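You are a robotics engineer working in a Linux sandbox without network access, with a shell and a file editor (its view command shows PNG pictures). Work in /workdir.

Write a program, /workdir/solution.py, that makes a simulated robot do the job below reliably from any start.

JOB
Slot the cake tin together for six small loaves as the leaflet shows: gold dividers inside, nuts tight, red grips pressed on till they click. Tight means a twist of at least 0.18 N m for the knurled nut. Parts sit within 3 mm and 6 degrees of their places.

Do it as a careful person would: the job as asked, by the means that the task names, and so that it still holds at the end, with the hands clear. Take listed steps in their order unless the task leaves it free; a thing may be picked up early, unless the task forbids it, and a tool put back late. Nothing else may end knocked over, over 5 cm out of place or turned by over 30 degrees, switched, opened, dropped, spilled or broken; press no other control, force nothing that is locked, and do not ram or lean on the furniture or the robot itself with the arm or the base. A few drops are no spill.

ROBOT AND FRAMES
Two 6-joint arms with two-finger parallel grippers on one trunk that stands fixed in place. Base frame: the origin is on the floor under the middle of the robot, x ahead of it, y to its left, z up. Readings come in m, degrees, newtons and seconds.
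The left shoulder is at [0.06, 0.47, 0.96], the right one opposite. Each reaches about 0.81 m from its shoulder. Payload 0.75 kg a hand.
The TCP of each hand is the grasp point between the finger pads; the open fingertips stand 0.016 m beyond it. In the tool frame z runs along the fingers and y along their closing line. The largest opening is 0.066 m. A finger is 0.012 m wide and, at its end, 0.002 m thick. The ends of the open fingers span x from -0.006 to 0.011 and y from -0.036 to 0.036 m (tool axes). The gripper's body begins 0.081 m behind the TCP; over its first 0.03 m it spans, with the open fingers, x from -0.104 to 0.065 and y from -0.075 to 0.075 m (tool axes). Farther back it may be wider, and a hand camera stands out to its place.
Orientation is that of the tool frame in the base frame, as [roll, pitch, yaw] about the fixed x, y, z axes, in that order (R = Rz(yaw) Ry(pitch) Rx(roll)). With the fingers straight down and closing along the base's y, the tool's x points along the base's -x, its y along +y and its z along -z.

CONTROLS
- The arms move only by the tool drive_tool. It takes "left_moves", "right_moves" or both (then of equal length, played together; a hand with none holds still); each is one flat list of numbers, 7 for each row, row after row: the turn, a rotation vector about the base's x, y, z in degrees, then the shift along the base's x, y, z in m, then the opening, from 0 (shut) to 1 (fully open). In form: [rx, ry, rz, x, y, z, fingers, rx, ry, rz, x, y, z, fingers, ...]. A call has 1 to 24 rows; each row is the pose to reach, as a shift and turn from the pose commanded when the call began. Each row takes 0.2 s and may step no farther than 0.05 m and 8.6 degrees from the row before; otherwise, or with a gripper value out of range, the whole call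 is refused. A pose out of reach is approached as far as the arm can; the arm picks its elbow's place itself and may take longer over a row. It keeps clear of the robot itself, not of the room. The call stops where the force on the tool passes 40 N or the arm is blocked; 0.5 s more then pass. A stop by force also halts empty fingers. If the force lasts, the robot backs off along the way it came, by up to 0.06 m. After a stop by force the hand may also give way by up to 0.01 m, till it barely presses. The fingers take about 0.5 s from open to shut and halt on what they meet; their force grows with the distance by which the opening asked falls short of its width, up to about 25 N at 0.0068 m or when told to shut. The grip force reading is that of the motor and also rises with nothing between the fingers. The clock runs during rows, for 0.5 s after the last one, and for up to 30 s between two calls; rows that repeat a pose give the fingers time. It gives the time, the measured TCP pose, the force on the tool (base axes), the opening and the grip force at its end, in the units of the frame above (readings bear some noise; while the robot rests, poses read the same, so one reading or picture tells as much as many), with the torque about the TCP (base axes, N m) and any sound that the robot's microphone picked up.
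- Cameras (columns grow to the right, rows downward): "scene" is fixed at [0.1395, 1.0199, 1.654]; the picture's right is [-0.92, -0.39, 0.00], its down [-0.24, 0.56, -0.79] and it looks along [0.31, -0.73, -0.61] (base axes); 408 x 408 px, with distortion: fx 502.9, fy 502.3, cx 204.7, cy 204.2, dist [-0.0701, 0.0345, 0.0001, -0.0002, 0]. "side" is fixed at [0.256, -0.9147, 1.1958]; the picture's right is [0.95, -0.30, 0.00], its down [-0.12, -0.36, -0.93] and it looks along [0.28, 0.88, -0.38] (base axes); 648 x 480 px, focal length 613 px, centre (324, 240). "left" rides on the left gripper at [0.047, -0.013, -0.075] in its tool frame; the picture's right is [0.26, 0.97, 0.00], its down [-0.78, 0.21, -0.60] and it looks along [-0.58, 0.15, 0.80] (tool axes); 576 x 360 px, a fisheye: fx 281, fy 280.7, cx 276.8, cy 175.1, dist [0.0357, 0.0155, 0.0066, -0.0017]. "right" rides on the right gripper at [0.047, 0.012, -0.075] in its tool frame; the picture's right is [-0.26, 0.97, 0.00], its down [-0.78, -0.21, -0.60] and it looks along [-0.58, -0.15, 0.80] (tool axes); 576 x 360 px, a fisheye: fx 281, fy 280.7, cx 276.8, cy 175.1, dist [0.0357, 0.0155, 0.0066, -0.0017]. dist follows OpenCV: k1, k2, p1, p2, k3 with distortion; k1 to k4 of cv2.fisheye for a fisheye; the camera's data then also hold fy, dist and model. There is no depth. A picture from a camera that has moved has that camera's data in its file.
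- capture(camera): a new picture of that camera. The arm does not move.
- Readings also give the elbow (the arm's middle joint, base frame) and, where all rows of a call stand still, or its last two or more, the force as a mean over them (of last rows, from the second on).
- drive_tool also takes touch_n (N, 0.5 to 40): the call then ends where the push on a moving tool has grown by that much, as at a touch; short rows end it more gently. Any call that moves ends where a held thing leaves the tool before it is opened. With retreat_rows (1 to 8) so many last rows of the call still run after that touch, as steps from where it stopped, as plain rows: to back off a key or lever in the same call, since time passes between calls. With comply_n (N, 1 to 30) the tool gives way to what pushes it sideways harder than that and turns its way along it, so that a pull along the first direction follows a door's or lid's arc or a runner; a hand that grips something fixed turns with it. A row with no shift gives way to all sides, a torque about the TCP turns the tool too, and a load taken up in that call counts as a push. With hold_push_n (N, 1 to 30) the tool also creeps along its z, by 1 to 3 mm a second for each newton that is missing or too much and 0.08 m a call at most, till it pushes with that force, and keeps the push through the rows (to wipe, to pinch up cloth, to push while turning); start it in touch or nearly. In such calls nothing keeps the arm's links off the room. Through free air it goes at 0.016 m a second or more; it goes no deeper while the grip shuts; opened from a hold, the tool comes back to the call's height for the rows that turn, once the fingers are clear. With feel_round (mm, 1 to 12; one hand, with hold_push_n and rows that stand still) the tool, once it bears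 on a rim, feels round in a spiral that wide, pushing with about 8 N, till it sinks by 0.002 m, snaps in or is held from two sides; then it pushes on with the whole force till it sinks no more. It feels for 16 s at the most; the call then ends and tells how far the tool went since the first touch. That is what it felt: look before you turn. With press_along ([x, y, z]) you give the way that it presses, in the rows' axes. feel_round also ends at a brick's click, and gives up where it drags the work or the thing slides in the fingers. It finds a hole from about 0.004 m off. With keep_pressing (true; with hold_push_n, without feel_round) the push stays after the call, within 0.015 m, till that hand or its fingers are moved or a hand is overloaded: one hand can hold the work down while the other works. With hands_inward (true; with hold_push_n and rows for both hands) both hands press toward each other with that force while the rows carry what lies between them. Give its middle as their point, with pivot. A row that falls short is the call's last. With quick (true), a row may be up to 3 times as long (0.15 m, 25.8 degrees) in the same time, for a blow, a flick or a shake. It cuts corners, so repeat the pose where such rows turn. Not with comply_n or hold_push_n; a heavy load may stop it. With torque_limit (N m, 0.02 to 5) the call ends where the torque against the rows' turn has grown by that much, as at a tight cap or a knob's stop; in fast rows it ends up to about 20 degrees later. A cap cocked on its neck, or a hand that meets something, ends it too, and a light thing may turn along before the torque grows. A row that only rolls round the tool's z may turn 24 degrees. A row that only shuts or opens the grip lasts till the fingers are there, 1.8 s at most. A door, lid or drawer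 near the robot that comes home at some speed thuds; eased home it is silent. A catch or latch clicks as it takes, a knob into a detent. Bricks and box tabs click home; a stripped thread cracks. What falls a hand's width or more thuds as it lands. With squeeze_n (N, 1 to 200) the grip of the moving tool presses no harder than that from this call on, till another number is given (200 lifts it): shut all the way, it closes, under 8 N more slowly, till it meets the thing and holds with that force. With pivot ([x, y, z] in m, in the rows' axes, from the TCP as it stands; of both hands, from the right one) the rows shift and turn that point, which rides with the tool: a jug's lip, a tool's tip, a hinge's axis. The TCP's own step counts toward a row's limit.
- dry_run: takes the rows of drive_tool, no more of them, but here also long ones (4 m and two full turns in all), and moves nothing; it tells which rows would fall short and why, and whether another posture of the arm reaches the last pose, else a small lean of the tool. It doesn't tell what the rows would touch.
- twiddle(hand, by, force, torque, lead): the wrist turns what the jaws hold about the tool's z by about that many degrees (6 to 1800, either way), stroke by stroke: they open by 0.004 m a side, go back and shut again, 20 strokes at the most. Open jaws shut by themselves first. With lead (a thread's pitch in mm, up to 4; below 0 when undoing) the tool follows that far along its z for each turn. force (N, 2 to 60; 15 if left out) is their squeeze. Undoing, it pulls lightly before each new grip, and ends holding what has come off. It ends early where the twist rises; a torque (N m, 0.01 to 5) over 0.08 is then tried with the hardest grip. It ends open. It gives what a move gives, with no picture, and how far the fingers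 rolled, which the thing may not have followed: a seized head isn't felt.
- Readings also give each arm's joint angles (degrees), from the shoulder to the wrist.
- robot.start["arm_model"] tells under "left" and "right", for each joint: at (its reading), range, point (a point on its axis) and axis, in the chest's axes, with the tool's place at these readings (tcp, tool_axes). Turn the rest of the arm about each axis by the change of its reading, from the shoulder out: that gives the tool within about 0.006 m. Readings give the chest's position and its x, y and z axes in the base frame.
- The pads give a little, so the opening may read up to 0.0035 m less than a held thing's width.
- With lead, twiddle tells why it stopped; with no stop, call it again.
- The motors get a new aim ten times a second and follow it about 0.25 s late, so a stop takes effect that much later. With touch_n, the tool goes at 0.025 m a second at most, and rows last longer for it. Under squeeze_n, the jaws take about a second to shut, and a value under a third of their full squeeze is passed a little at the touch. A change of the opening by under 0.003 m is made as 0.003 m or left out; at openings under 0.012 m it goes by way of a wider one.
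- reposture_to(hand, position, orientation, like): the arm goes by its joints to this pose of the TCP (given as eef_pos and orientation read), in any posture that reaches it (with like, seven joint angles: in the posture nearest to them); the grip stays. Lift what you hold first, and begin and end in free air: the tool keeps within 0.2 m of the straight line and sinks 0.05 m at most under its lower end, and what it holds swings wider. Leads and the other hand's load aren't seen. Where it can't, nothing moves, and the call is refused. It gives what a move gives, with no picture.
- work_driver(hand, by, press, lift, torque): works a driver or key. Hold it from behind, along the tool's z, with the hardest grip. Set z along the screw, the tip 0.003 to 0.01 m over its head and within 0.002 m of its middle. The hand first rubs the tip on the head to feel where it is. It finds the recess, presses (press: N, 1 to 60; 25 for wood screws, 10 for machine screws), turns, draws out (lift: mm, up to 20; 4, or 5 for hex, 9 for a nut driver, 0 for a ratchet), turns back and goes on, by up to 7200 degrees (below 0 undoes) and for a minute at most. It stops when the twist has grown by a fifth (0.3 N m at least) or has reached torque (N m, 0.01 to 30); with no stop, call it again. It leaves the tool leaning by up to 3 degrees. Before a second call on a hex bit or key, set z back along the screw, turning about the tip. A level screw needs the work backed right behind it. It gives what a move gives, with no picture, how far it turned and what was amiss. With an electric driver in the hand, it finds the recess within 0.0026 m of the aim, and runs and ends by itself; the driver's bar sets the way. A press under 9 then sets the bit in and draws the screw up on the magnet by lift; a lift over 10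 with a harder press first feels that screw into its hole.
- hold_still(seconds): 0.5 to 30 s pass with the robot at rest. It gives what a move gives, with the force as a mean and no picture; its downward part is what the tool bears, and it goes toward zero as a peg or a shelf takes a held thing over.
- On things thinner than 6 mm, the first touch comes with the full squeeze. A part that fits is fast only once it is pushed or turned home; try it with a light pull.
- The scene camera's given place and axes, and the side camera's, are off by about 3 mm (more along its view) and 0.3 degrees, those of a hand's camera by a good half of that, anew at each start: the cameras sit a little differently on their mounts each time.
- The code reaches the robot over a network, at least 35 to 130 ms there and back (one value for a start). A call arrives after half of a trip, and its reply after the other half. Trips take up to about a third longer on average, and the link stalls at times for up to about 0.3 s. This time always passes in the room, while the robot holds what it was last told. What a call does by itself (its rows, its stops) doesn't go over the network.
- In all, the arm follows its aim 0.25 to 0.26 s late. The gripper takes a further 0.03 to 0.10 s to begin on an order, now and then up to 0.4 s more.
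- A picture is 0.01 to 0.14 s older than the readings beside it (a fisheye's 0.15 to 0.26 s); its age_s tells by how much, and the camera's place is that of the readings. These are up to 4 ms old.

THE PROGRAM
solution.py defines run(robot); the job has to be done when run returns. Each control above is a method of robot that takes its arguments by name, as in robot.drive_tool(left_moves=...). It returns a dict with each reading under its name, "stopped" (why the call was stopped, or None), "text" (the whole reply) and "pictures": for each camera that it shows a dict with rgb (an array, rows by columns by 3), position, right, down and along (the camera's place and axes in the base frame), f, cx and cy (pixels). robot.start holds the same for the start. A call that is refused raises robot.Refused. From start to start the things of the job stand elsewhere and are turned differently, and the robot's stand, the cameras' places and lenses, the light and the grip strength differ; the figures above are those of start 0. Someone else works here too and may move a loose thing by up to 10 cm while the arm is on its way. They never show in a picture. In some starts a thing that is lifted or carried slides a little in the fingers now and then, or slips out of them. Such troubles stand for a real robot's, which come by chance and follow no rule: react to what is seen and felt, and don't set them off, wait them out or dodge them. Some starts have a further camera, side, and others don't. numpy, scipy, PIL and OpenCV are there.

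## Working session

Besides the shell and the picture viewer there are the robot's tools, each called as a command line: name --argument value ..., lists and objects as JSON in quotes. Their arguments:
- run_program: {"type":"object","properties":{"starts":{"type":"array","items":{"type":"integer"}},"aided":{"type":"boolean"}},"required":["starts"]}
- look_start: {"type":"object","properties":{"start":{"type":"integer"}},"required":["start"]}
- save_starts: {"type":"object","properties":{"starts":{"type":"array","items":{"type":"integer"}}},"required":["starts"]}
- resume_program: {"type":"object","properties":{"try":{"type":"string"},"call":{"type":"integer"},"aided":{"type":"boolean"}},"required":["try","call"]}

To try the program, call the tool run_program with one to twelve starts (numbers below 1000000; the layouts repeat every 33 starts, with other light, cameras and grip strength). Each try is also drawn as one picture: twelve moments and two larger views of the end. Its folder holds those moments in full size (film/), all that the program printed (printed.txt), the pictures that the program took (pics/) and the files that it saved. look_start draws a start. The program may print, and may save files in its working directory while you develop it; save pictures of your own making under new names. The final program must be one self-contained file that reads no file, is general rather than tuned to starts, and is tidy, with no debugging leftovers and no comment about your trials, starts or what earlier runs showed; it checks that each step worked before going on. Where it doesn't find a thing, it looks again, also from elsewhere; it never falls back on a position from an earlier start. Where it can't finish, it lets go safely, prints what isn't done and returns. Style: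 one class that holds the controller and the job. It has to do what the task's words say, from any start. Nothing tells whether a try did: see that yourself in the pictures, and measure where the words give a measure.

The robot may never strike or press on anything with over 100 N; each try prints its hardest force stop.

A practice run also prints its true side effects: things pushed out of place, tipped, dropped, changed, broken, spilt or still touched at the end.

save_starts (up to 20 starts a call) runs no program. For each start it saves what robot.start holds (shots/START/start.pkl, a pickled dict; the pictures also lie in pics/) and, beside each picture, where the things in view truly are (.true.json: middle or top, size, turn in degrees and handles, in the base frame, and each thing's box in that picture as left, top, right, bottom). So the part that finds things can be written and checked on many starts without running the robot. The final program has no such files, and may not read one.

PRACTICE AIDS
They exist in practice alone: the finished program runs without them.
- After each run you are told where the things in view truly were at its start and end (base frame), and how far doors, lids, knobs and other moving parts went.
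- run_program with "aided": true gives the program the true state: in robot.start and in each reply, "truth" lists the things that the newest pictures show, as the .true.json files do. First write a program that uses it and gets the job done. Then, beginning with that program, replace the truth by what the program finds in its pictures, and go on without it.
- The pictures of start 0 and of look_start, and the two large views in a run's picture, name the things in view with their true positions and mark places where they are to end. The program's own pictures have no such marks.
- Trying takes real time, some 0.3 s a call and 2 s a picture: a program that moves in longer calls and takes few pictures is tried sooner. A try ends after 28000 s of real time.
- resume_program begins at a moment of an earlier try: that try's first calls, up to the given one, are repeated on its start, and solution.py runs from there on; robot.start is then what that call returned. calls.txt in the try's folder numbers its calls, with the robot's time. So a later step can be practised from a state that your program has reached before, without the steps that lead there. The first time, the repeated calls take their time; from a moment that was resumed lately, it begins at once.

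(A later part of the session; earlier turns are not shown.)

```bash
cd /workdir && sed -n 290,330p p4_a_core.py; cat p4_c_loose.py p4_d_tin.py
```

```text
        path = []
        for start, goal in zip([arm.hand.local, *poses], poses):
            count = int(np.max(np.divide(apart(start, goal), (step, step * 180 * DEG)))) + 1
            path += [joints_for(arm, between(start, goal, (k + 1) / count)) for k in range(count)]
        return path

    @staticmethod
    def air_route(arm, goal, height=CLEAR_HEIGHT):
        """Joint readings of a way that rises to a clear height, swings over by the joints and comes down."""
        start, goal = arm.hand.local, within_reach(arm, goal)
        distance, angle = apart(start, pose((*goal[:2, 3], start[2, 3]), goal))
        if distance < 0.015 and angle < 10 * DEG:
            return TinFitter.route(arm, [goal])
        up, over = (within_reach(arm, shifted(end, max(0, height - end[2, 3]) * Z)) for end in (start, goal))
        first, last = joints_for(arm, up), joints_for(arm, over)
        count = int(max(distance / 0.03, np.abs(last - first).max() / (6 * DEG))) + 1
        poses = [up] if up[2, 3] > start[2, 3] else []
        for share in np.linspace(0, 1, count + 1)[1:]:
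            tool = true_pose(arm, first + share * (last - first), arm.errors)
            poses.append(within_reach(arm, shifted(tool, (up[2, 3] + share * (over - up)[2, 3] - tool[2, 3]) * Z)))
        return TinFitter.route(arm, poses + [goal] if over[2, 3] > goal[2, 3] else poses, 0.022 if arm.held else 0.042)

    def fly(self, goals, height=CLEAR_HEIGHT):
        """Takes hands through the air to their goals, given as (arm, pose). Empty ones make way first where needed."""
        paths = {arm.side: self.air_route(arm, goal, height) for arm, goal in goals}
        tools = []
        for arm in self.arms:
            path = [arm.joints, *paths.get(arm.side, [])]
            tools.append([true_pose(arm, path[round(k)], arm.errors) for k in np.linspace(0, len(path) - 1, 16)])
        if hands_gap(*tools)[1:].min() < min(0.015, hands_gap(*tools)[0]):
            self.park(*(arm for arm in self.arms if arm.opening > 0 and (len(goals) > 1 or arm.side not in paths)))
            paths = {arm.side: self.air_route(arm, goal, height) for arm, goal in goals}
        self.drive(paths)

    def carry(self, arm, goal):
        """Takes a hand with a nut or a grip to its goal, no higher over the table than it has to be."""
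        points, held = self.obstacles(), apply(inverse(arm.hand.local) @ world(arm.held), arm.held.shape.points[::3])
        for height in np.arange(0.81, CARRY_HEIGHT, 0.015):
            tools = [true_pose(arm, joints, arm.errors) for joints in self.air_route(arm, goal, height)]
            if all(min(*room(tool, arm.gap, points, TABLE + 0.02), cdist(apply(tool, held), points).min()) > 0.016
                   for tool in tools if tool[2, 3] > height - MM):

    # ---- nuts and grips that lie loose

    def holds_at(self, arm, point, depth, opening, headings, leans, *unwanted):
        """The ways of pinching a point for which the hand has reach and room, each with its cost."""
        points, holds = self.obstacles(*unwanted), []
        points = points[length(points - point) < 0.28]
        for heading, lean in product(headings, leans):
            tool = pinch(point, hand_axes(heading, lean * DEG), depth)
            tips = apply(tool, list(product((8 * MM, -2.3 * MM), (-opening / 2, opening / 2), [TIP])))
            raised = max(0, *((TABLE + BOARD_THICK + 2 * MM - tip[2]) * (self.board_edge(tip)[0] < 2 * MM) for tip in tips))
            tool = shifted(tool, raised * Z)
            strain = effort(arm, tool)
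            if strain <= 1:
                fingers, body = room(tool, opening, points, TABLE + BOARD_THICK)
                if fingers > 1.5 * MM and body > 5 * MM:
                    swing = abs(wrap(heading - bearing(arm, point)))
                    cost = strain ** 2 + abs(lean) / 60 + swing / 4 + 3 * MM / fingers + 6 * MM / body + raised / (3 * MM)
                    holds.append(Record(tool=tool, lean=lean, opening=opening, raised=raised, cost=cost))
        return holds

    def part_holds(self, part, leans, by_ends=True):
        """The ways in which the left hand can take a loose nut or grip."""
        frame = world(part)
        place = frame[:3, 3]
        if part.name == "nut":
            width, depth = 2 * NUT_RADIUS, 4 * MM
            headings = np.arange(12) * 30 * DEG if part.flat else self.board_edge(place)[1] + np.array([0, np.pi])
        else:
            width, depth = 2 * GRIP_HALF[0 if by_ends else 1], 5 * MM
            headings = yaw_of(frame) + np.array([0, np.pi]) + by_ends * np.pi / 2
        holds = self.holds_at(self.left, place, depth, width + 0.014, headings, leans, part)
        for hold in holds:
            hold.width = width
        return holds

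    def hover(self, tool):
        """A pose over this one of the left hand, from which its camera sees what the fingers point at."""
        way, points = tool[:3, 2] / tool[2, 2] if tool[2, 0] < 0 else Z, self.obstacles()
        for height in (0.06, 0.08, 0.1, 0.12):
            over = within_reach(self.left, shifted(tool, height * way))
            if min(room(over, OPEN, points, TABLE)) > 0.012:
                break
        return over

    def look_again(self, part, tool):
        """Looks at a loose part from over a pose of the left hand. Returns it as now seen, or None if it has gone."""
        arm, place = self.left, world(part)[:3, 3]
        arm.opening = OPEN
        for attempt in range(2):
            self.fly([(arm, self.viewpoint(arm, place, 0.22) if attempt else self.hover(tool))])
            view = self.look(arm).views[0]
            self.loose = without(self.loose, part)
            reach = 0.12 if attempt else 0.045
            for seen in self.note_loose(view, place[:2] - reach, place[:2] + reach):
                if seen.name == part.name and length(world(seen)[:3, 3] - place) < 0.02:
                    return seen
        return None

    def take(self, part, choose):
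        """Takes a loose part with the hold that `choose` picks for it. Returns that hold, or None."""
        arm, hold = self.left, choose(part)
        for _ in range(3):
            part = hold and self.look_again(part, hold.tool)
            hold = part and choose(part)
            if hold is None:
                return None
            if np.all(np.array(apart(arm.hand.local, self.hover(hold.tool))) < (0.022, 20 * DEG)):
                break
        else:
            self.fly([(arm, self.hover(hold.tool))])
        arm.opening = hold.opening
        if not self.close_on([(arm, hold.tool)], hold.width):
            self.let_go(hold.opening, arm, height=0.06)
            self.look_again(part, hold.tool)
            return None
        frame = inverse(arm.hand.local) @ world(part)
        self.hold(arm, part, shifted(frame, -frame[1, 3] * Y))
        part.shape = TAKEN_NUT if part.name == "nut" else part.shape
        self.rise(0.03, arm, step=0.015)
        return hold

    def free_spots(self, part):
        """Places on the small stand's board with the most room around them, and near the left arm."""
        others = [body for body in without(self.bodies + self.loose, part, self.small) if body is not self.left.held]
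        points = np.vstack([apply(world(body), body.shape.points) for body in others])[:, :2]
        spots = apply(self.small.local, [(x, y, BOARD_THICK) for x in np.linspace(-0.105, 0.105, 8)
                                         for y in np.linspace(-0.13, -0.03, 5)])
        merit = [min(length(points - spot[:2]).min(), 0.055) - 0.15 * max(length(spot - self.left.shoulder), 0.5)
                 for spot in spots]
        return spots[np.argsort(merit)[::-1][:6]]

    def puts(self, part, opening, leans):
        """The ways in which the left hand can set a nut or a grip down on a free spot."""
        height, depth = (0.011, 5 * MM) if part.name == "grip" else (NUT_HALF, 4 * MM)
        return [put for spot in self.free_spots(part) for put in self.holds_at(
            self.left, spot + height * Z, depth, opening, bearing(self.left, spot) + np.arange(-90, 91, 45) * DEG, leans, part)]

    def move_part(self, part):
        """Moves a loose part to a free spot on the board; a grip is also rolled towards standing on its slot."""
        leans = range(0, 49, 8) if part.name == "nut" else range(-36, 49, 6)

        def choose(seen):
            holds = self.part_holds(seen, leans)
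            puts = self.puts(seen, holds[0].opening, leans) if holds else []
            pairs = [(hold.cost + put.cost + roll_cost(self.left, seen, put.tool @ inverse(hold.tool) @ world(seen)),
                      hold, put) for hold in holds for put in puts]
            if not pairs:
                return None
            _, hold, hold.put = min(pairs, key=lambda pair: pair[0])
            return hold

        hold = self.take(part, choose)
        if hold is not None:
            self.set_down(self.left, hold.put.tool, hold.opening)
        return hold is not None

    def set_down(self, arm, tool, opening):
        """Sets the held nut or grip on the board, with the hand near this pose, and sees how it has come to lie."""
        part = arm.held
        low = apply(tool @ inverse(arm.hand.local) @ world(part), part.shape.points)[:, 2].min()
        tool = shifted(tool, (TABLE + BOARD_THICK + MM - low) * Z)
        self.carry(arm, shifted(tool, 0.024 * Z))
        self.lower(arm, tool)
        hang(part, self.small)
        self.let_go(opening, arm, height=0.06)
        self.fingers(OPEN, arm)
        self.look_again(part, tool)

    def fetch(self, name, choose):
        """Takes a nut or a grip in a way that `choose` accepts, after finding or moving one where that is needed."""
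        for attempt in range(12):
            if not self.parts(name) and not self.search_loose(lambda: self.parts(name)):
                raise RuntimeError(f"can't find another {name}")
            parts = sorted(self.parts(name), key=lambda part: roll_cost(self.left, part, world(part)))
            ready = [(hold.cost, part) for part, hold in zip(parts, map(choose, parts)) if hold]
            if not ready:
                self.move_part(parts[attempt // 3 % len(parts)])
            elif hold := self.take(min(ready, key=lambda pair: pair[0])[1], choose):
                return hold
        raise RuntimeError(f"can't get hold of a {name}")

    def install(self, part, place):
        """Notes that a nut has been set on its stud, or a grip on its wall."""
        place.part, part.parent, self.loose = part, self.plate, without(self.loose, part)
        if part.name == "nut":
            part.local, deviations = shifted(place.seat, THREAD * Z), spread((0.2, 0.2, 0.7), 0)
        else:
            part.local, deviations = place.seat, spread((2, 0.5, 2), (2, 2, 1))
        self.bodies.append(self.enrol(part, deviations))

    # ---- turning the tin

    def corner_tracks(self, arm, frames):
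        """The ways in which a hand can follow a stud or a nut through these poses of the plate, and how far."""
        others, tracks = self.obstacles(*(body for body in self.bodies if hangs_on(body, self.plate))), []
        walled = any(wall.parent is self.plate for wall in self.small.walls)
        turns = np.array([wrap(yaw_of(frame) - yaw_of(frames[0])) for frame in frames])
        # On a nut the hand turns with the tin, which trails, but keeps clockwise of it: that can only tighten the nut.
        turns -= np.clip(0.7 * turns, 0, 11 * DEG)
        for corner in self.corners:
            points = [apply(frame @ corner.seat, MM * Z) for frame in frames]
            headings = bearing(arm, points[0]) + turns if corner.part else [bearing(arm, point) for point in points]
            shallow = walled and corner.part is None
            for lean, swing in product(range(0, 31 if shallow else 51, 10), range(-100, 61, 20) if corner.part else (-25, 0, 25)):
                tools = [pinch(point, hand_axes(heading + swing * DEG, lean * DEG), (5.5 if walled else 12) * MM)
                         for point, heading in zip(points, headings)]
                strains = []
                for tool in tools:
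                    if effort(arm, tool) > 1 or min(room(tool, 0.04, others, TABLE + WALL_HIGH * walled)) < 5 * MM:
                        break
                    strains.append(effort(arm, tool))
                if len(strains) > 1:
                    cost = max(strains) ** 2 + lean / (25 if shallow else 50) + abs(swing) / 100 + bool(corner.part)
                    width = 2 * (NUT_RADIUS if corner.part else STUD_RADIUS)
                    tracks.append(Record(tools=np.array(tools), count=len(strains), cost=cost, width=width,
                                         opening=width + 0.018, squeeze=12 if corner.part else 200))
        return tracks

    def plan_turn(self, frames):
        """A track for each hand, such that the two take the tin as far as they can through these poses."""
        plans = []
        for left, right in product(*(self.corner_tracks(arm, frames) for arm in self.arms)):
            clear = (hands_gap(left.tools, right.tools) > 0.015) & (left.tools[:, 1, 3] > right.tools[:, 1, 3] - 0.03)
            count = min(left.count, right.count, [*clear, False].index(False))
            if count > 1:
                plans.append((count, -left.cost - right.cost, (left, right)))
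        if not plans:
            raise RuntimeError("can't get both hands on the tin")
        count, _, pair = max(plans, key=lambda plan: plan[:2])
        for track in pair:
            track.tools = track.tools[:count]
        return pair

    def kept_clear(self, frames):
        """Poses of the tin, shifted to the right as far as it takes to clear the small stand and the loose parts."""
        bodies = [self.small, *(part for part in self.loose if part.parent is None and part.local[1, 3] > frames[0][1, 3])]
        points = np.vstack([apply(world(body), body.shape.points) for body in bodies])
        shifts = -np.outer(np.arange(0, 0.06, 2 * MM), Y)
        for frame in frames:
            local = apply(inverse(frame), points - shifts[:, None])
            clear = np.abs(local[..., :2]).max(2).min(1) > PLATE_HALF + 5 * MM
            yield shifted(frame, shifts[clear.argmax()])

    def turn_tin(self, goal, done=lambda: False):
        """Slides the tin towards a pose with both hands, each pinching a stud or a nut."""
        for attempt in range(8):
            start = self.plate.local
            distance, angle = apart(start, goal)
            if distance < (8 + 2 * attempt) * MM and angle < (5 + attempt) * DEG or done():
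                return
            trail = 5 * DEG * np.sign(wrap(yaw_of(goal) - yaw_of(start))) * any(corner.part for corner in self.corners)
            shares = np.linspace(0, 1, int(max(distance / 0.012, angle / (6 * DEG))) + 3)
            frames = [pose(between(start, goal, min(1, 2 * share))[:3, 3], between(start, goal, share))
                      @ flat(0, 0, 0, share * trail) for share in shares]
            holds = list(zip(self.arms, self.plan_turn([start, *self.kept_clear(frames[1:])])))
            if not self.pinch_corners(holds):
                continue
            before = self.hand_line()
            reply = self.drive({arm.side: self.route(arm, [self.plate.local @ inverse(start) @ tool
                                                           for tool in track.tools[1:]], 0.016) for arm, track in holds}, True)
            self.relax(*self.arms)
            self.plate.local = self.hand_line() @ inverse(before) @ self.plate.local
            self.let_go([track.opening for _, track in holds], *self.arms, height=0.06)
            self.loosen(self.plate, planar(9, 4) if reply["stopped"] else planar(3, 1.5))
            for stand in (self.small, self.large):
                self.loosen(stand, planar(1.5, 0.5))
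            self.confirm(self.plate, *self.arms)
        raise RuntimeError("the tin doesn't follow the hands")

    def pinch_corners(self, holds):
        """Shuts hands on studs or nuts, given as (arm, track). False if the tin has moved or they miss."""
        start, arms = self.plate.local, [arm for arm, _ in holds]
        for arm, track in holds:
            arm.opening = track.opening
        self.fly([(arm, shifted(track.tools[0], 0.055 * Z)) for arm, track in holds])
        if not self.confirm(self.plate, *arms) or apart(self.plate.local, start)[0] > 8 * MM:
            return False
        goals = [(arm, self.plate.local @ inverse(start) @ track.tools[0]) for arm, track in holds]
        if self.close_on(goals, [track.width for _, track in holds], [track.squeeze for _, track in holds]):
            return True
        self.let_go([track.opening for _, track in holds], *arms, height=0.06)
        self.loosen(self.plate, planar(3, 1.5))
        self.confirm(self.plate, *arms)
        return False

    def hand_line(self):
        """The level frame between the two hands' pads."""
        a, b = (apply(arm.hand.local, PAD) for arm in self.arms)
        return flat(*(a + b)[:2] / 2, 0, np.arctan2(*(a - b)[1::-1]))

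    def tin_places(self):
        """Places beside the small stand at which the tin can turn, from the nearest to the farthest."""
        side = apply(self.small.local, (self.small.shape.boxes[0, 1, 0], 0, 0))[1]
        return [(max(self.front + back, 0.385), side - SWEEP, TABLE) for back in (0.01, 0.035, 0.06)]

    def present(self, tasks, strain):
        """Turns the tin, where needed, till the left hand can do one of the tasks, and returns that one."""
        for attempt in range(4):
            ready = [task for task in tasks if strain(self.plate.local, task) <= 1]
            if ready:
                return ready[0]
            choices, yaw = [], yaw_of(self.plate.local)
            for frame in self.kept_clear([flat(x, y + nearer, z, yaw + angle * DEG) for (x, y, z), nearer, angle in
                                          product(self.tin_places(), (0, 0.035), range(-170, 171, 10))]):
                angle = wrap(yaw_of(frame) - yaw) / DEG
                strains = np.array([strain(frame, task) for task in tasks])
                gain = np.interp(strains, (0.5, 0.85, 1, 3), (1, 0.8, 0.1, 0)).sum()
                choices.append((gain - abs(angle + 10) / 250 - 2 * apart(frame, self.plate.local)[0], frame))
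            self.turn_tin(max(choices, key=lambda choice: choice[0])[1],
                          lambda: min(strain(self.plate.local, task) for task in tasks) < 0.75)
        raise RuntimeError("can't turn the tin to where the hand reaches")

    def work_pose(self):
        """A pose for the tin in which each arm works along one set of walls."""
        choices = []
        for place, yaw in product(self.tin_places(), range(-60, -34, 5)):
            frame = flat(*place, yaw * DEG)
            cost = sum(self.wall_hold(arm, wall, [frame @ seat]).cost for arm, wall, seat in (
                (self.left, self.small.walls[0], wall_seat(LONG_ROWS[0], False)),
                (self.left, self.small.walls[0], wall_seat(LONG_ROWS[-1], False)),
                (self.right, self.large.walls[0], wall_seat(CROSS_ROWS[0], True)),
                (self.right, self.large.walls[0], wall_seat(CROSS_ROWS[-1], True))))
            choices.append((cost + abs(yaw + 45) / 100 + 6 * max(0, self.front + 0.04 - place[0]), frame))
        return facing(min(choices, key=lambda choice: choice[0])[1], yaw_of(self.plate.local))

    def make_room(self, work):
        """Clears the table where the tin is going to turn, and where the small stand may have to slide."""
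        self.search_loose(lambda: len(self.parts("nut")) >= 4 and len(self.parts("grip")) >= 2, 4)
        centres = np.linspace(self.plate.local[:2, 3], work[:2, 3], 5)
        slide = self.stand_slide(work)

        def in_the_way(part):
            points = apply(world(part), part.shape.points[::4])
            ahead = min(self.board_edge(point - share * slide)[0] for point in points for share in (0, 0.5, 1))
            return (part.parent is None or not part.flat) and (
                length(centres - points[:, None, :2]).min() < SWEEP + 0.01 or (slide.any() and ahead < 8 * MM))

        for _ in range(10):
            blocking = [part for part in self.loose if in_the_way(part)]
            if not blocking:
                break
            self.move_part(blocking[0])
        self.park(self.left)
        short = SWEEP + 3 * MM - off_board(self.large.local, self.large.shape, work[:3, 3])[0]
        short = min(short, 0.037 - apart(self.large.local, self.large.home)[0])
        if short > 4 * MM:
            self.slide_stand(self.right, self.large, self.large.walls[1], -short * self.large.local[:3, 1])
```

```bash
cd /workdir && cat p4_e_walls.py
```

```text
    # ---- walls

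    def wall_hold(self, arm, wall, frames, surroundings=()):
        """The best hold, in its own frame, of a wall that is to be at these poses, with these points around it."""
        crossing = wall.shape is CROSS_WALL
        choices = []
        for offset, lean, heading in product((-60, -45, -30, -18, 18, 30, 45) if crossing else (-60, -45, -15, 0, 15, 45),
                                             range(0, 41, 8), (0, np.pi)):
            hold = flat(0, 0, 0, heading) @ pinch((offset * MM, 0, WALL_HIGH - 8 * MM), hand_axes(0, lean * DEG), 9 * MM)
            tools = [frame @ hold for frame in frames]
            strain = max(effort(arm, tool) for tool in tools + [shifted(tools[-1], 0.075 * Z), shifted(tools[0], 0.02 * Z)])
            swing = max(abs(wrap(yaw_of(frame) + heading - bearing(arm, frame[:3, 3]))) for frame in frames)
            cost = strain ** 2 + 10 * max(0, strain - 1) + (offset / 50) ** 2 + lean / 80 + swing / 5
            choices.append(Record(tool=hold, strain=strain, cost=cost, tools=tools))
        for choice in sorted(choices, key=lambda choice: choice.cost):
            if all(min(room(tool, WALL_OPENING, points, TABLE)) > 6 * MM for tool, points in zip(choice.tools, surroundings)):
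                return choice
        raise RuntimeError("no room to hold a wall")

    def pinch_wall(self, arm, wall, goal, around_goal):
        """Shuts a hand on a wall's top edge, in a way that also suits the pose to which the wall is to go."""
        for _ in range(4):
            seen = world(wall)
            hold = self.wall_hold(arm, wall, [seen, goal], [self.obstacles(wall), around_goal]).tool
            arm.opening = WALL_OPENING
            self.fly([(arm, shifted(seen @ hold, 0.05 * Z))])
            if self.confirm(wall.parent, arm) and apart(world(wall), seen)[0] < 0.015:
                if self.close_on([(arm, world(wall) @ hold)], 2 * MM):
                    return
                self.let_go(WALL_OPENING, arm, height=0.06)
                self.loosen(wall.parent, planar(3, 1))
        raise RuntimeError("can't get hold of a wall")

    def slide_stand(self, arm, stand, wall, shift):
        """Slides a stand over the table by one of its walls."""
        self.pinch_wall(arm, wall, shifted(world(wall), shift), self.backdrop)
        self.drag(arm, stand, shift, WALL_OPENING)

    def drag(self, arm, stand, shift, opening):
        """Shifts a stand on which a hand has shut, and lets go of it."""
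        before, way, lead = arm.hand.local, unit(shift), length(shift) + 3 * MM
        for _ in range(4):
            self.drive({arm.side: self.route(arm, [shifted(before, lead * way)], 8 * MM)}, True)
            moved = (arm.hand.local - before)[:3, 3] * (1, 1, 0) - 2 * MM * way
            if (shift - moved) @ way < 3 * MM:
                break
            lead += 0.7 * (shift - moved) @ way
        self.relax(arm)
        stand.local = shifted(stand.local, moved)
        self.loosen(stand, planar(4, 2))
        self.let_go(opening, arm, height=0.06)
        self.confirm(stand, arm)

    def return_stand(self, arm, stand):
        """Slides an empty stand back by one of its clips, if it has come far from where it stood."""
        arm.opening = OPEN
        self.fly([(arm, self.viewpoint(arm, stand.local[:3, 3], 0.3))], CARRY_HEIGHT)
        self.loosen(stand, planar(3, 1))
        self.confirm(stand, arm)
        for _ in range(4):
            seen = stand.local
            back = (stand.home - seen)[:3, 3]
            if length(back) < STAND_LEEWAY:
                return
            shift, headings = back - 0.02 * unit(back), yaw_of(seen) + np.array([0.5, -0.5]) * np.pi
            holds = [hold for clip in stand.shape.boxes[1:] for hold in self.holds_at(
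                arm, apply(seen, clip.mean(0) + 3 * MM * Z), 5 * MM, CLIP_OPENING, headings, range(0, 41, 8), stand)]
            tool = min(holds, key=lambda hold: hold.cost + effort(arm, shifted(hold.tool, shift)) ** 2).tool
            arm.opening = CLIP_OPENING
            self.fly([(arm, shifted(tool, 0.06 * Z))])
            self.confirm(stand, arm)
            if self.close_on([(arm, stand.local @ inverse(seen) @ tool)], CLIP_LONG):
                self.drag(arm, stand, shift, CLIP_OPENING)
            else:
                self.let_go(CLIP_OPENING, arm, height=0.06)
        raise RuntimeError(f"can't slide the {stand.name} back")

    def stand_slide(self, tin):
        """How far the small stand has to come nearer for the left hand to take its farthest wall."""
        wall = self.small.walls[-1]
        seat = facing(tin @ wall_seat(self.far_first(LONG_ROWS, False, tin)[0], False), yaw_of(world(wall)))
        for distance in (0, *np.arange(0.02, 0.11, 0.01)):
            shift = -distance * self.small.local[:3, 1]
            if self.wall_hold(self.left, wall, [shifted(world(wall), shift), seat]).strain < 0.97:
                break
        return shift

    @staticmethod
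    def far_first(rows, crossing, tin):
        return sorted(rows, key=lambda row: -(tin @ wall_seat(row, crossing))[0, 3])

    def lift_wall(self, arm, wall):
        self.pinch_wall(arm, wall, self.plate.local @ wall.seat, self.obstacles(wall))
        frame = inverse(arm.hand.local) @ world(wall)
        # The pads have squared the wall up between them.
        grasped = apply(inverse(frame), PAD) * (1, 0, 1)
        square = turn(np.cross(frame[:3, 1], np.sign(frame[1, 1]) * Y)) @ frame[:3, :3]
        self.hold(arm, wall, pose(PAD - square @ grasped, square))
        self.loosen(wall, spread(0, 0), anew=True)
        self.rise(0.03, arm, step=8 * MM)
        self.rise(0.06, arm, step=0.02)

    def find_in_hand(self, arm, view):
        """Finds a nut or a grip between the fingers, in the hand's own picture."""
        doubt = np.sqrt(np.diag(self.doubt)[arm.pad.rows])
        for slip in (2.5, 5):
            self.loosen(arm.pad, spread((slip, 0.25, slip), (0.3, slip, 0.3)), anew=True)
            result = self.weigh([view], [arm.held], 2000)
            if result.count.sum() > 8 and result.total > 0.4:
                arm.pad.local = arm.pad.local @ nudge((result.gain @ result.state)[arm.pad.rows])
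                break
        self.loosen(arm.pad, doubt, anew=True)

    def see_held(self, arm, *watchers):
        """Looks how a held part sits in the fingers, allowing for more slip till it is found."""
        part = arm.held
        for attempt in range(3):
            if attempt:
                self.go([(arm, within_reach(arm, shifted(arm.hand.local, 8 * MM * Z) @ flat(0, 0, 0, 3 * DEG)))])
            views = self.views(arm, *watchers)
            if part.name != "wall":
                self.find_in_hand(arm, views[0])
            for slip in (1, 3, 9) if part.name == "wall" else (1, 2):
                self.loosen(self.plate, planar(0.7, 0.2) * (slip if attempt else slip == 1))
                self.loosen(arm.pad, slip * spread((0.7, 0, 0.7), (0, 0.7, 0)))
                result = self.weigh(views, without(self.bodies, part) + [part], 1500 * slip)
                count, share = self.evidence(result, arm.pad)
                if count > 8 and share > (0.5 if watchers else 0.35) and self.evidence(result, self.plate)[1] > 0.4:
                    self.believe(result)
                    return
        raise RuntimeError(f"can't see the {part.name} in the hand")

    def tool_for(self, arm, seat):
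        """The tool pose that brings the held part to a place on the plate."""
        return self.plate.local @ seat @ inverse(world(arm.held)) @ arm.hand.local

    def watch(self, watcher, target, tool, heading=None):
        """Takes a hand to where it sees the target and leaves room for the other hand at and above a tool pose."""
        watcher.opening = OPEN
        poses = [shifted(tool, rise * Z) for rise in (0, 0.06, 0.12)]
        self.fly([(watcher, self.viewpoint(watcher, target, 0.27, heading, 45, poses))], CARRY_HEIGHT)

    def watch_wall(self, watcher, wall, tool):
        goal = self.plate.local @ wall.seat
        heading = yaw_of(facing(goal @ flat(0, 0, 0, np.pi / 2), bearing(watcher, goal[:3, 3])))
        self.watch(watcher, goal[:3, 3] + 0.06 * Z, tool, heading)

    def lower_wall(self, arm, wall):
        """Lowers the held wall into its seat, setting it straight before each narrow place. Returns the height left."""
        tool = self.tool_for(arm, wall.seat)
        self.watch_wall(self.other(arm), wall, tool)
        self.fly([(arm, shifted(tool, 0.098 * Z))], CARRY_HEIGHT)
        gates, blocks = [0.084, 0.074, 0.039] if wall.shape is CROSS_WALL else [0.084, 0.02], 0
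        while blocks < len(FEELING):
            self.see_held(arm, self.other(arm))
            tool = self.tool_for(arm, wall.seat @ pose(FEELING[blocks]))
            height = gates.pop(0)
            self.go([(arm, within_reach(arm, shifted(tool, height * Z)))], 0.9 * MM, 0.012, rounds=4)
            if gates and gates[0] > 0.07:
                continue
            end = gates[0] + 4 * MM if gates else 0
            left = self.lower(arm, shifted(tool, end * Z))
            if left < 4 * MM and not gates:
                return left
            if left >= 4 * MM:
                gates.insert(0, left + end + 6 * MM)
                blocks += 1
        raise RuntimeError("a wall doesn't go down into its place")

    def seat_error(self, wall):
        """Looks at a wall in the tin. Returns how far it stands off its place; the slots leave a cross wall only its height."""
        self.look(*self.arms)
        misses = apply(wall.local, wall.shape.points) - apply(wall.seat, wall.shape.points)
        misses[:, 2] = np.maximum(misses[:, 2], 0)
        return 0.8 * misses[:, 2].max() if wall.shape is CROSS_WALL else length(misses).max()

    def place_wall(self, arm, wall, row):
        seat = self.plate.local @ wall_seat(row, wall.shape is CROSS_WALL)
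        wall.seat = inverse(self.plate.local) @ facing(seat, yaw_of(world(wall)))
        for attempt in range(4):
            if wall.parent is self.plate and self.seat_error(wall) < (2.5 + attempt / 4) * MM:
                wall.done = True
                return
            if arm.held is None:
                self.lift_wall(arm, wall)
            left = self.lower_wall(arm, wall)
            hang(wall, self.plate)
            wall.local = wall.seat @ pose((inverse(wall.seat) @ wall.local)[:3, 3] * X)
            self.loosen(wall, spread((1.5, 0.6, 1.5 + max(0, left) / MM / 2), (1, 0.7, 0.3)), anew=True)
            if wall.shape is CROSS_WALL:
                self.loosen_walls(MM)
                for long_wall in self.small.walls:
                    self.loosen(long_wall, spread((0.5, 0.2, 0), (0.7, 0, 0)))
            self.let_go(0.016, arm, height=0.06)
        raise RuntimeError("a wall doesn't stay in its place")

    def place_walls(self, arm, stand, golden, rows):
        """Moves the silver or the gold walls of a stand into the tin, the far ones first."""
        walls = [wall for wall in stand.walls[::-1] if wall.gold == golden]
        for wall, row in zip(walls, self.far_first(rows, stand is self.large, self.plate.local)):
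            if not wall.done:
                self.place_wall(arm, wall, row)

    def walls_offset(self):
        """Looks how far the slotted walls stand from the plate's middle, along the pegs' rows."""
        self.loosen_walls(1.5 * MM)
        self.look(*self.arms)
        return np.mean([apply(wall.local, WALL_HIGH / 2 * Z)[0] - wall.seat[0, 3] for wall in self.large.walls])

    def centre_walls(self):
        """Slides the slotted walls to the plate's middle, as the pegs don't hold them there."""
        arm = self.right
        wall = min((wall for wall in self.large.walls if wall.gold), key=lambda wall: world(wall)[0, 3])
        tool = world(wall) @ self.wall_hold(arm, wall, [world(wall)] * 2).tool
        self.watch_wall(self.left, wall, tool)
        self.fly([(arm, shifted(tool, 0.06 * Z))])
        for attempt in range(4):
            if abs(self.walls_offset()) < (0.9 + attempt / 4) * MM:
                return
            self.pinch_wall(arm, wall, world(wall), self.backdrop)
            before, first = arm.hand.local, self.walls_offset()
            offset, lead = first, 0
            for _ in range(6):
                if offset * np.sign(first) < 0.4 * MM:
                    break
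                lead -= offset + 0.3 * MM * np.sign(first)
                self.drive({arm.side: self.route(arm, [shifted(before, lead * self.plate.local[:3, 0])])}, True)
                offset = self.walls_offset()
            self.relax(arm)
            self.let_go(0.016, arm, height=0.06)
        raise RuntimeError("the walls don't stay in the plate's middle")
```

```bash
cd /workdir && cat p4_f_nuts.py p4_g_grips.py
```

```text
    # ---- nuts

    def stud_tool(self, frame, corner, above=0.0):
        """The upright tool pose that holds a nut so far above the beginning of a stud's thread."""
        place = apply(frame @ corner.seat, (THREAD + above + NUT_HOLD) * Z)
        return pose(place, hand_axes(bearing(self.left, place)))

    def stud_strain(self, frame, corner):
        """How awkward it is to work at a stud; beyond the table's edge, a push on it would tip the tin."""
        tool = self.stud_tool(frame, corner, 0.015)
        return max(effort(self.left, tool), 1 + (self.front - 0.06 - tool[0, 3]) / 0.04)

    def choose_nut_hold(self, nut):
        holds = [hold for hold in self.part_holds(nut, (0,)) if nut.flat and hold.raised < MM]
        for hold in holds:
            hold.tool = pose(world(nut)[:3, 3] + NUT_HOLD * Z - MM * hold.tool[:3, 0], hold.tool)
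        return min(holds, key=lambda hold: hold.cost, default=None)

    def steady(self, tools):
        """Has the right hand hold the tin by a corner, well clear of these poses of the left hand."""
        arm = self.right
        for _ in range(3):
            start, choices = self.plate.local, []
            for track in self.corner_tracks(arm, [start, start]):
                gap = min(hands_gap(shifted(track.tools[0], rise * Z), tools).min() for rise in (0, 0.06))
                if gap > 0.012:
                    choices.append((track.cost - 4 * apart(track.tools[0], tools[0])[0] + 0.01 / gap, track))
            if not choices:
                break
            track = min(choices, key=lambda choice: choice[0])[1]
            # So light a squeeze would slip before it could undo a nut.
            track.squeeze = 8 if track.width > NUT_RADIUS else track.squeeze
            if self.pinch_corners([(arm, track)]):
                return
        raise RuntimeError("can't hold the tin still")

    def upright(self, place, angle, ahead=0.0):
        """The left arm's joint readings with the tool upright, its last joint at an angle and a place so far along its x."""
        arm = self.left
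        for shift in (ahead, 0):
            joints = np.r_[joints_for(arm, pose(place, hand_axes(bearing(arm, place))))[:5], angle]
            place = place - shift * true_pose(arm, joints, arm.errors)[:3, 0]
        return joints

    def roll(self, joints, fast, **options):
        """Turns the left hand's last joint, which shakes the other joints' play out. Fast rows may do nothing but roll."""
        arm = self.left
        last = self.aim_for(arm, joints, 0)
        count = int(abs(last - arm.aim)[5] / ((23 if fast else 7) * DEG)) + 2
        aims = np.linspace(np.r_[last[:5], arm.aim[5]], last, count) if fast else np.linspace(arm.aim, last, count)[1:]
        reply = self.send({arm.side: [*aims, last]}, True, **options)
        arm.slack[:5] = 0
        return reply

    def set_nut(self, corner):
        """Sets the held nut on a stud. True if it has sunk on to the thread."""
        arm, nut = self.left, self.left.held
        for height in (0.014, *[0.007] * 8):
            self.see_held(arm)
            miss = apply(self.plate.local @ corner.seat, THREAD * Z) - world(nut)[:3, 3]
            tool = shifted(arm.hand.local, miss)
            tool = pose(tool[:3, 3], turn(np.cross(tool[:3, 2], -Z)) @ tool[:3, :3])
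            self.go([(arm, shifted(tool, height * Z))], 0.7 * MM, 0.012)
            if height < 0.01 and abs(self.lower(arm, shifted(tool, -3 * MM * Z), 6 * MM) - 3 * MM) < 2.2 * MM:
                return True
        return False

    def regrip(self, nut, squeeze, ahead, above):
        """Lets go of a nut on its stud, turns the hand back, and takes the nut so far along and below the TCP."""
        arm = self.left

        def goal():
            return true_pose(arm, self.upright(world(nut)[:3, 3] + above * Z, -STROKE, ahead), arm.errors)

        if arm.opening == 0:
            place = apply(arm.hand.local, arm.ahead * X)
            self.loosen(self.plate, planar(0.5, 0.2) * length((place - world(nut)[:3, 3])[:2]) / MM)
            self.fingers(NUT_OPENING, arm)
            self.roll(self.upright(np.r_[place[:2], goal()[2, 3]], -STROKE, ahead), True)
            self.learn_lag(arm)
        for _ in range(3):
            self.loosen(self.plate, planar(1, 0.4))
            self.loosen(nut, spread((0, 0, 0.5), 0))
            self.confirm(self.plate, arm)
            miss = np.abs(goal() - arm.hand.local)[:3, 3]
            if miss.max() > 7 * MM:
                arm.opening = NUT_OPENING
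                self.rise(max(0, 0.03 + (goal() - arm.hand.local)[2, 3]), arm)
                self.fly([(arm, shifted(goal(), 0.03 * Z))])
                self.confirm(self.plate, arm)
                self.close_on([(arm, goal())], 2 * NUT_RADIUS, squeeze)
            else:
                if np.any(miss > MM * np.array([1.5, 1.5, 2])):
                    self.go([(arm, goal())], 1.2 * MM, rounds=3)
                self.fingers(0, arm, squeeze=squeeze)
            if abs(arm.gap - 0.025) < 4 * MM:
                arm.ahead = ahead
                return
            self.let_go(NUT_OPENING, arm)
            self.loosen(self.plate, planar(4, 2))
        self.fallen.append(nut)
        raise RuntimeError("can't get hold of a nut on its stud")

    def screw(self, nut, angle, fast=False, **options):
        """Turns the nut in the left hand about its stud, till the last joint is at an angle."""
        arm, before = self.left, self.left.joints[5]
        reply = self.roll(self.upright(arm.axis, angle, arm.ahead * (not fast)), fast, **options)
        height = nut.local[2, 3] - (arm.joints[5] - before) / (2 * np.pi) * PITCH
        nut.local = pose((*nut.local[:2, 3], max(NUT_SEAT, height)))
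        return reply

    def tighten(self, nut):
        """One slow stroke with the hardest grip, in small steps once the nut bites. Returns the twist that it has borne."""
        arm, last, most, free = self.left, 0, 0, False
        self.regrip(nut, 200, 2.2 * MM, NUT_HOLD)
        arm.axis = apply(arm.hand.local, arm.ahead * X)
        while most < TIGHT_TWIST and last > most - 0.08 and arm.aim[5] < STROKE - 3 * DEG:
            step = 84 if free else np.interp(last, (0.1, 0.2), (6.5, 2.5))
            reply = self.screw(nut, min(STROKE, (arm.aim - arm.bias)[5] + step * DEG), **{"torque_limit": 0.07} if free else {})
            twist = 0 if reply["stopped"] else reply["left_wrist_torque"][2] - WRIST_FRICTION
            last, most, free = twist, max(most, min(last + 0.02, twist)), twist < 0.06 and not reply["stopped"]
            if arm.gap < 0.021 or length((apply(arm.hand.local, arm.ahead * X) - arm.axis)[:2]) > 5 * MM:
                break
        return most

    def screw_down(self, nut):
        """Runs the nut down and tightens it. True once it sits on the walls and has borne the twist."""
        arm, twists = self.left, []
        if arm.opening == 0:
            self.fingers(0, arm, squeeze=LIGHT_SQUEEZE)
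            arm.axis, arm.ahead = arm.hand.local[:3, 3], 0
            self.screw(nut, STROKE, True, torque_limit=0.17)
        for _ in range(16):
            if nut.local[2, 3] > NUT_SEAT + 2 * MM:
                self.regrip(nut, LIGHT_SQUEEZE, 0.7 * MM, NUT_HOLD + MM)
                arm.axis = world(nut)[:3, 3] + (NUT_HOLD + MM) * Z
                self.screw(nut, STROKE, True, torque_limit=0.17)
            else:
                twists.append(self.tighten(nut))
                if max(twists) > TIGHT_TWIST or sum(twist > 0.85 * TIGHT_TWIST for twist in twists) > 2:
                    return True
        return False

    def fit_nut_on(self, corner):
        arm = self.left
        if corner.part is None:
            self.fetch("nut", self.choose_nut_hold)
        tool = self.stud_tool(self.plate.local, corner)
        self.steady(np.array([tool @ flat(0, 0, 0, angle * DEG) for angle in range(0, 360, 30)]))
        if corner.part is None:
            self.carry(arm, shifted(self.stud_tool(self.plate.local, corner) @ flat(0, 0, 0, -100 * DEG), 0.025 * Z))
            if not self.set_nut(corner):
                raise RuntimeError("a nut doesn't go on to its stud")
            self.install(arm.held, corner)
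            arm.held = None
        else:
            arm.opening = NUT_OPENING
            self.fly([(arm, shifted(tool, 0.05 * Z))])
        corner.done = self.screw_down(corner.part)
        self.relax(*self.arms)
        self.let_go(NUT_OPENING, *self.arms, height=0.06)
        self.loosen(self.plate, planar(2, 1))
        self.confirm(self.plate, *self.arms)
        if not corner.done:
            raise RuntimeError("a nut doesn't get tight")

    # ---- grips

    def grip_tools(self, frame, side):
        """Tool poses, by their lean, that hold a grip in its place on a side wall."""
        seat = frame @ side.seat
        heading = yaw_of(facing(seat, bearing(self.left, seat[:3, 3])))
        return {lean: pinch(seat[:3, 3], hand_axes(heading, lean * DEG), 5 * MM) for lean in range(0, 33, 8)}

    def grip_efforts(self, frame, side):
        return {lean: effort(self.left, shifted(tool, 0.02 * Z)) + lean / 150
                for lean, tool in self.grip_tools(frame, side).items()}

    def grip_strain(self, frame, side):
        """How awkward it is to press on a grip there; it takes the table under that place to bear the push."""
        overhang = self.front - 0.035 - (frame @ side.seat)[0, 3]
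        return max(1 + overhang / 0.04, min(self.grip_efforts(frame, side).values()))

    def choose_grip_hold(self, grip, side):
        if not grip.flat or world(grip)[2, 2] < 0.9:
            return None
        efforts = self.grip_efforts(self.plate.local, side)
        leans = [lean for lean in efforts if efforts[lean] <= max(1, min(efforts.values()))]
        holds = [hold for hold in self.part_holds(grip, leans, by_ends=False) if hold.raised < MM]
        return min(holds, key=lambda hold: hold.cost + 2 * efforts[hold.lean] ** 2, default=None)

    def press(self, arm, clicks):
        """Pushes straight down, harder and harder, till one more click is heard, the hand slips or the push is very firm."""
        lowest = arm.hand.local[2, 3] - 7 * MM
        for force in range(4, 61, 4):
            lead = SOFTNESS * (-force * jacobian(arm, arm.joints)[2])
            aim = self.aim_for(arm, arm.joints, np.clip(lead / (0.2 * DEG), -1, 1)) + lead
            reply = self.send({arm.side: [aim] * 2}, True)
            if (self.clicks > clicks or reply["stopped"] or reply[arm.side + "_ft_force"][2] > 34
                    or arm.hand.local[2, 3] < lowest):
                break
        self.relax(arm)
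        return self.clicks > clicks

    def set_grip(self, side):
        """Brings the held grip's slot down over a side wall. False if it doesn't go on."""
        arm, grip = self.left, self.left.held
        heading = yaw_of(self.grip_tools(self.plate.local, side)[0] @ inverse(arm.hand.local) @ world(grip))
        side.seat = inverse(self.plate.local) @ facing(self.plate.local @ side.seat, heading)
        tool = self.tool_for(arm, side.seat)
        self.watch(self.right, (self.plate.local @ side.seat)[:3, 3], tool)
        self.carry(arm, shifted(tool, 0.04 * Z))
        for height in (0.026, *[0.018] * 5):
            self.see_held(arm, self.right)
            tool = self.tool_for(arm, side.seat)
            self.go([(arm, shifted(tool, height * Z))], 0.8 * MM, 0.012)
            if height < 0.02 and self.lower(arm, tool, 6 * MM) < 7 * MM:
                return True
        return False

    def press_from_above(self, side):
        """Presses on a grip that sits on its wall with the shut fingertips. True if it clicks."""
        arm, efforts = self.left, self.grip_efforts(self.plate.local, side)
        axes = self.grip_tools(self.plate.local, side)[min(efforts, key=efforts.get)][:3, :3]
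        arm.opening = 0
        for height in (0.05, 0.012):
            tool = pinch(apply(world(side.part), GRIP_HALF[2] * Z), axes, 0)
            self.fly([(arm, shifted(tool, height * Z))])
            self.confirm(self.plate, arm)
        clicks = self.clicks
        self.lower(arm, shifted(pinch(apply(world(side.part), GRIP_HALF[2] * Z), axes, 0), -3 * MM * Z), 6 * MM)
        clicked = self.press(arm, clicks)
        self.rise(0.05, arm)
        return clicked

    def fit_grip_on(self, side):
        arm = self.left
        if side.part is None:
            hold, clicks = self.fetch("grip", lambda grip: self.choose_grip_hold(grip, side)), self.clicks
            if not self.set_grip(side):
                raise RuntimeError("a grip doesn't go on to its wall")
            self.install(arm.held, side)
            arm.held = None
            side.done = self.press(arm, clicks)
            self.let_go(hold.opening, arm, height=0.06)
            self.look(*self.arms)
        for _ in range(2):
            side.done = side.done or self.press_from_above(side)
        if not side.done:
            self.fallen.append(side.part)
            raise RuntimeError("a grip doesn't click")
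```

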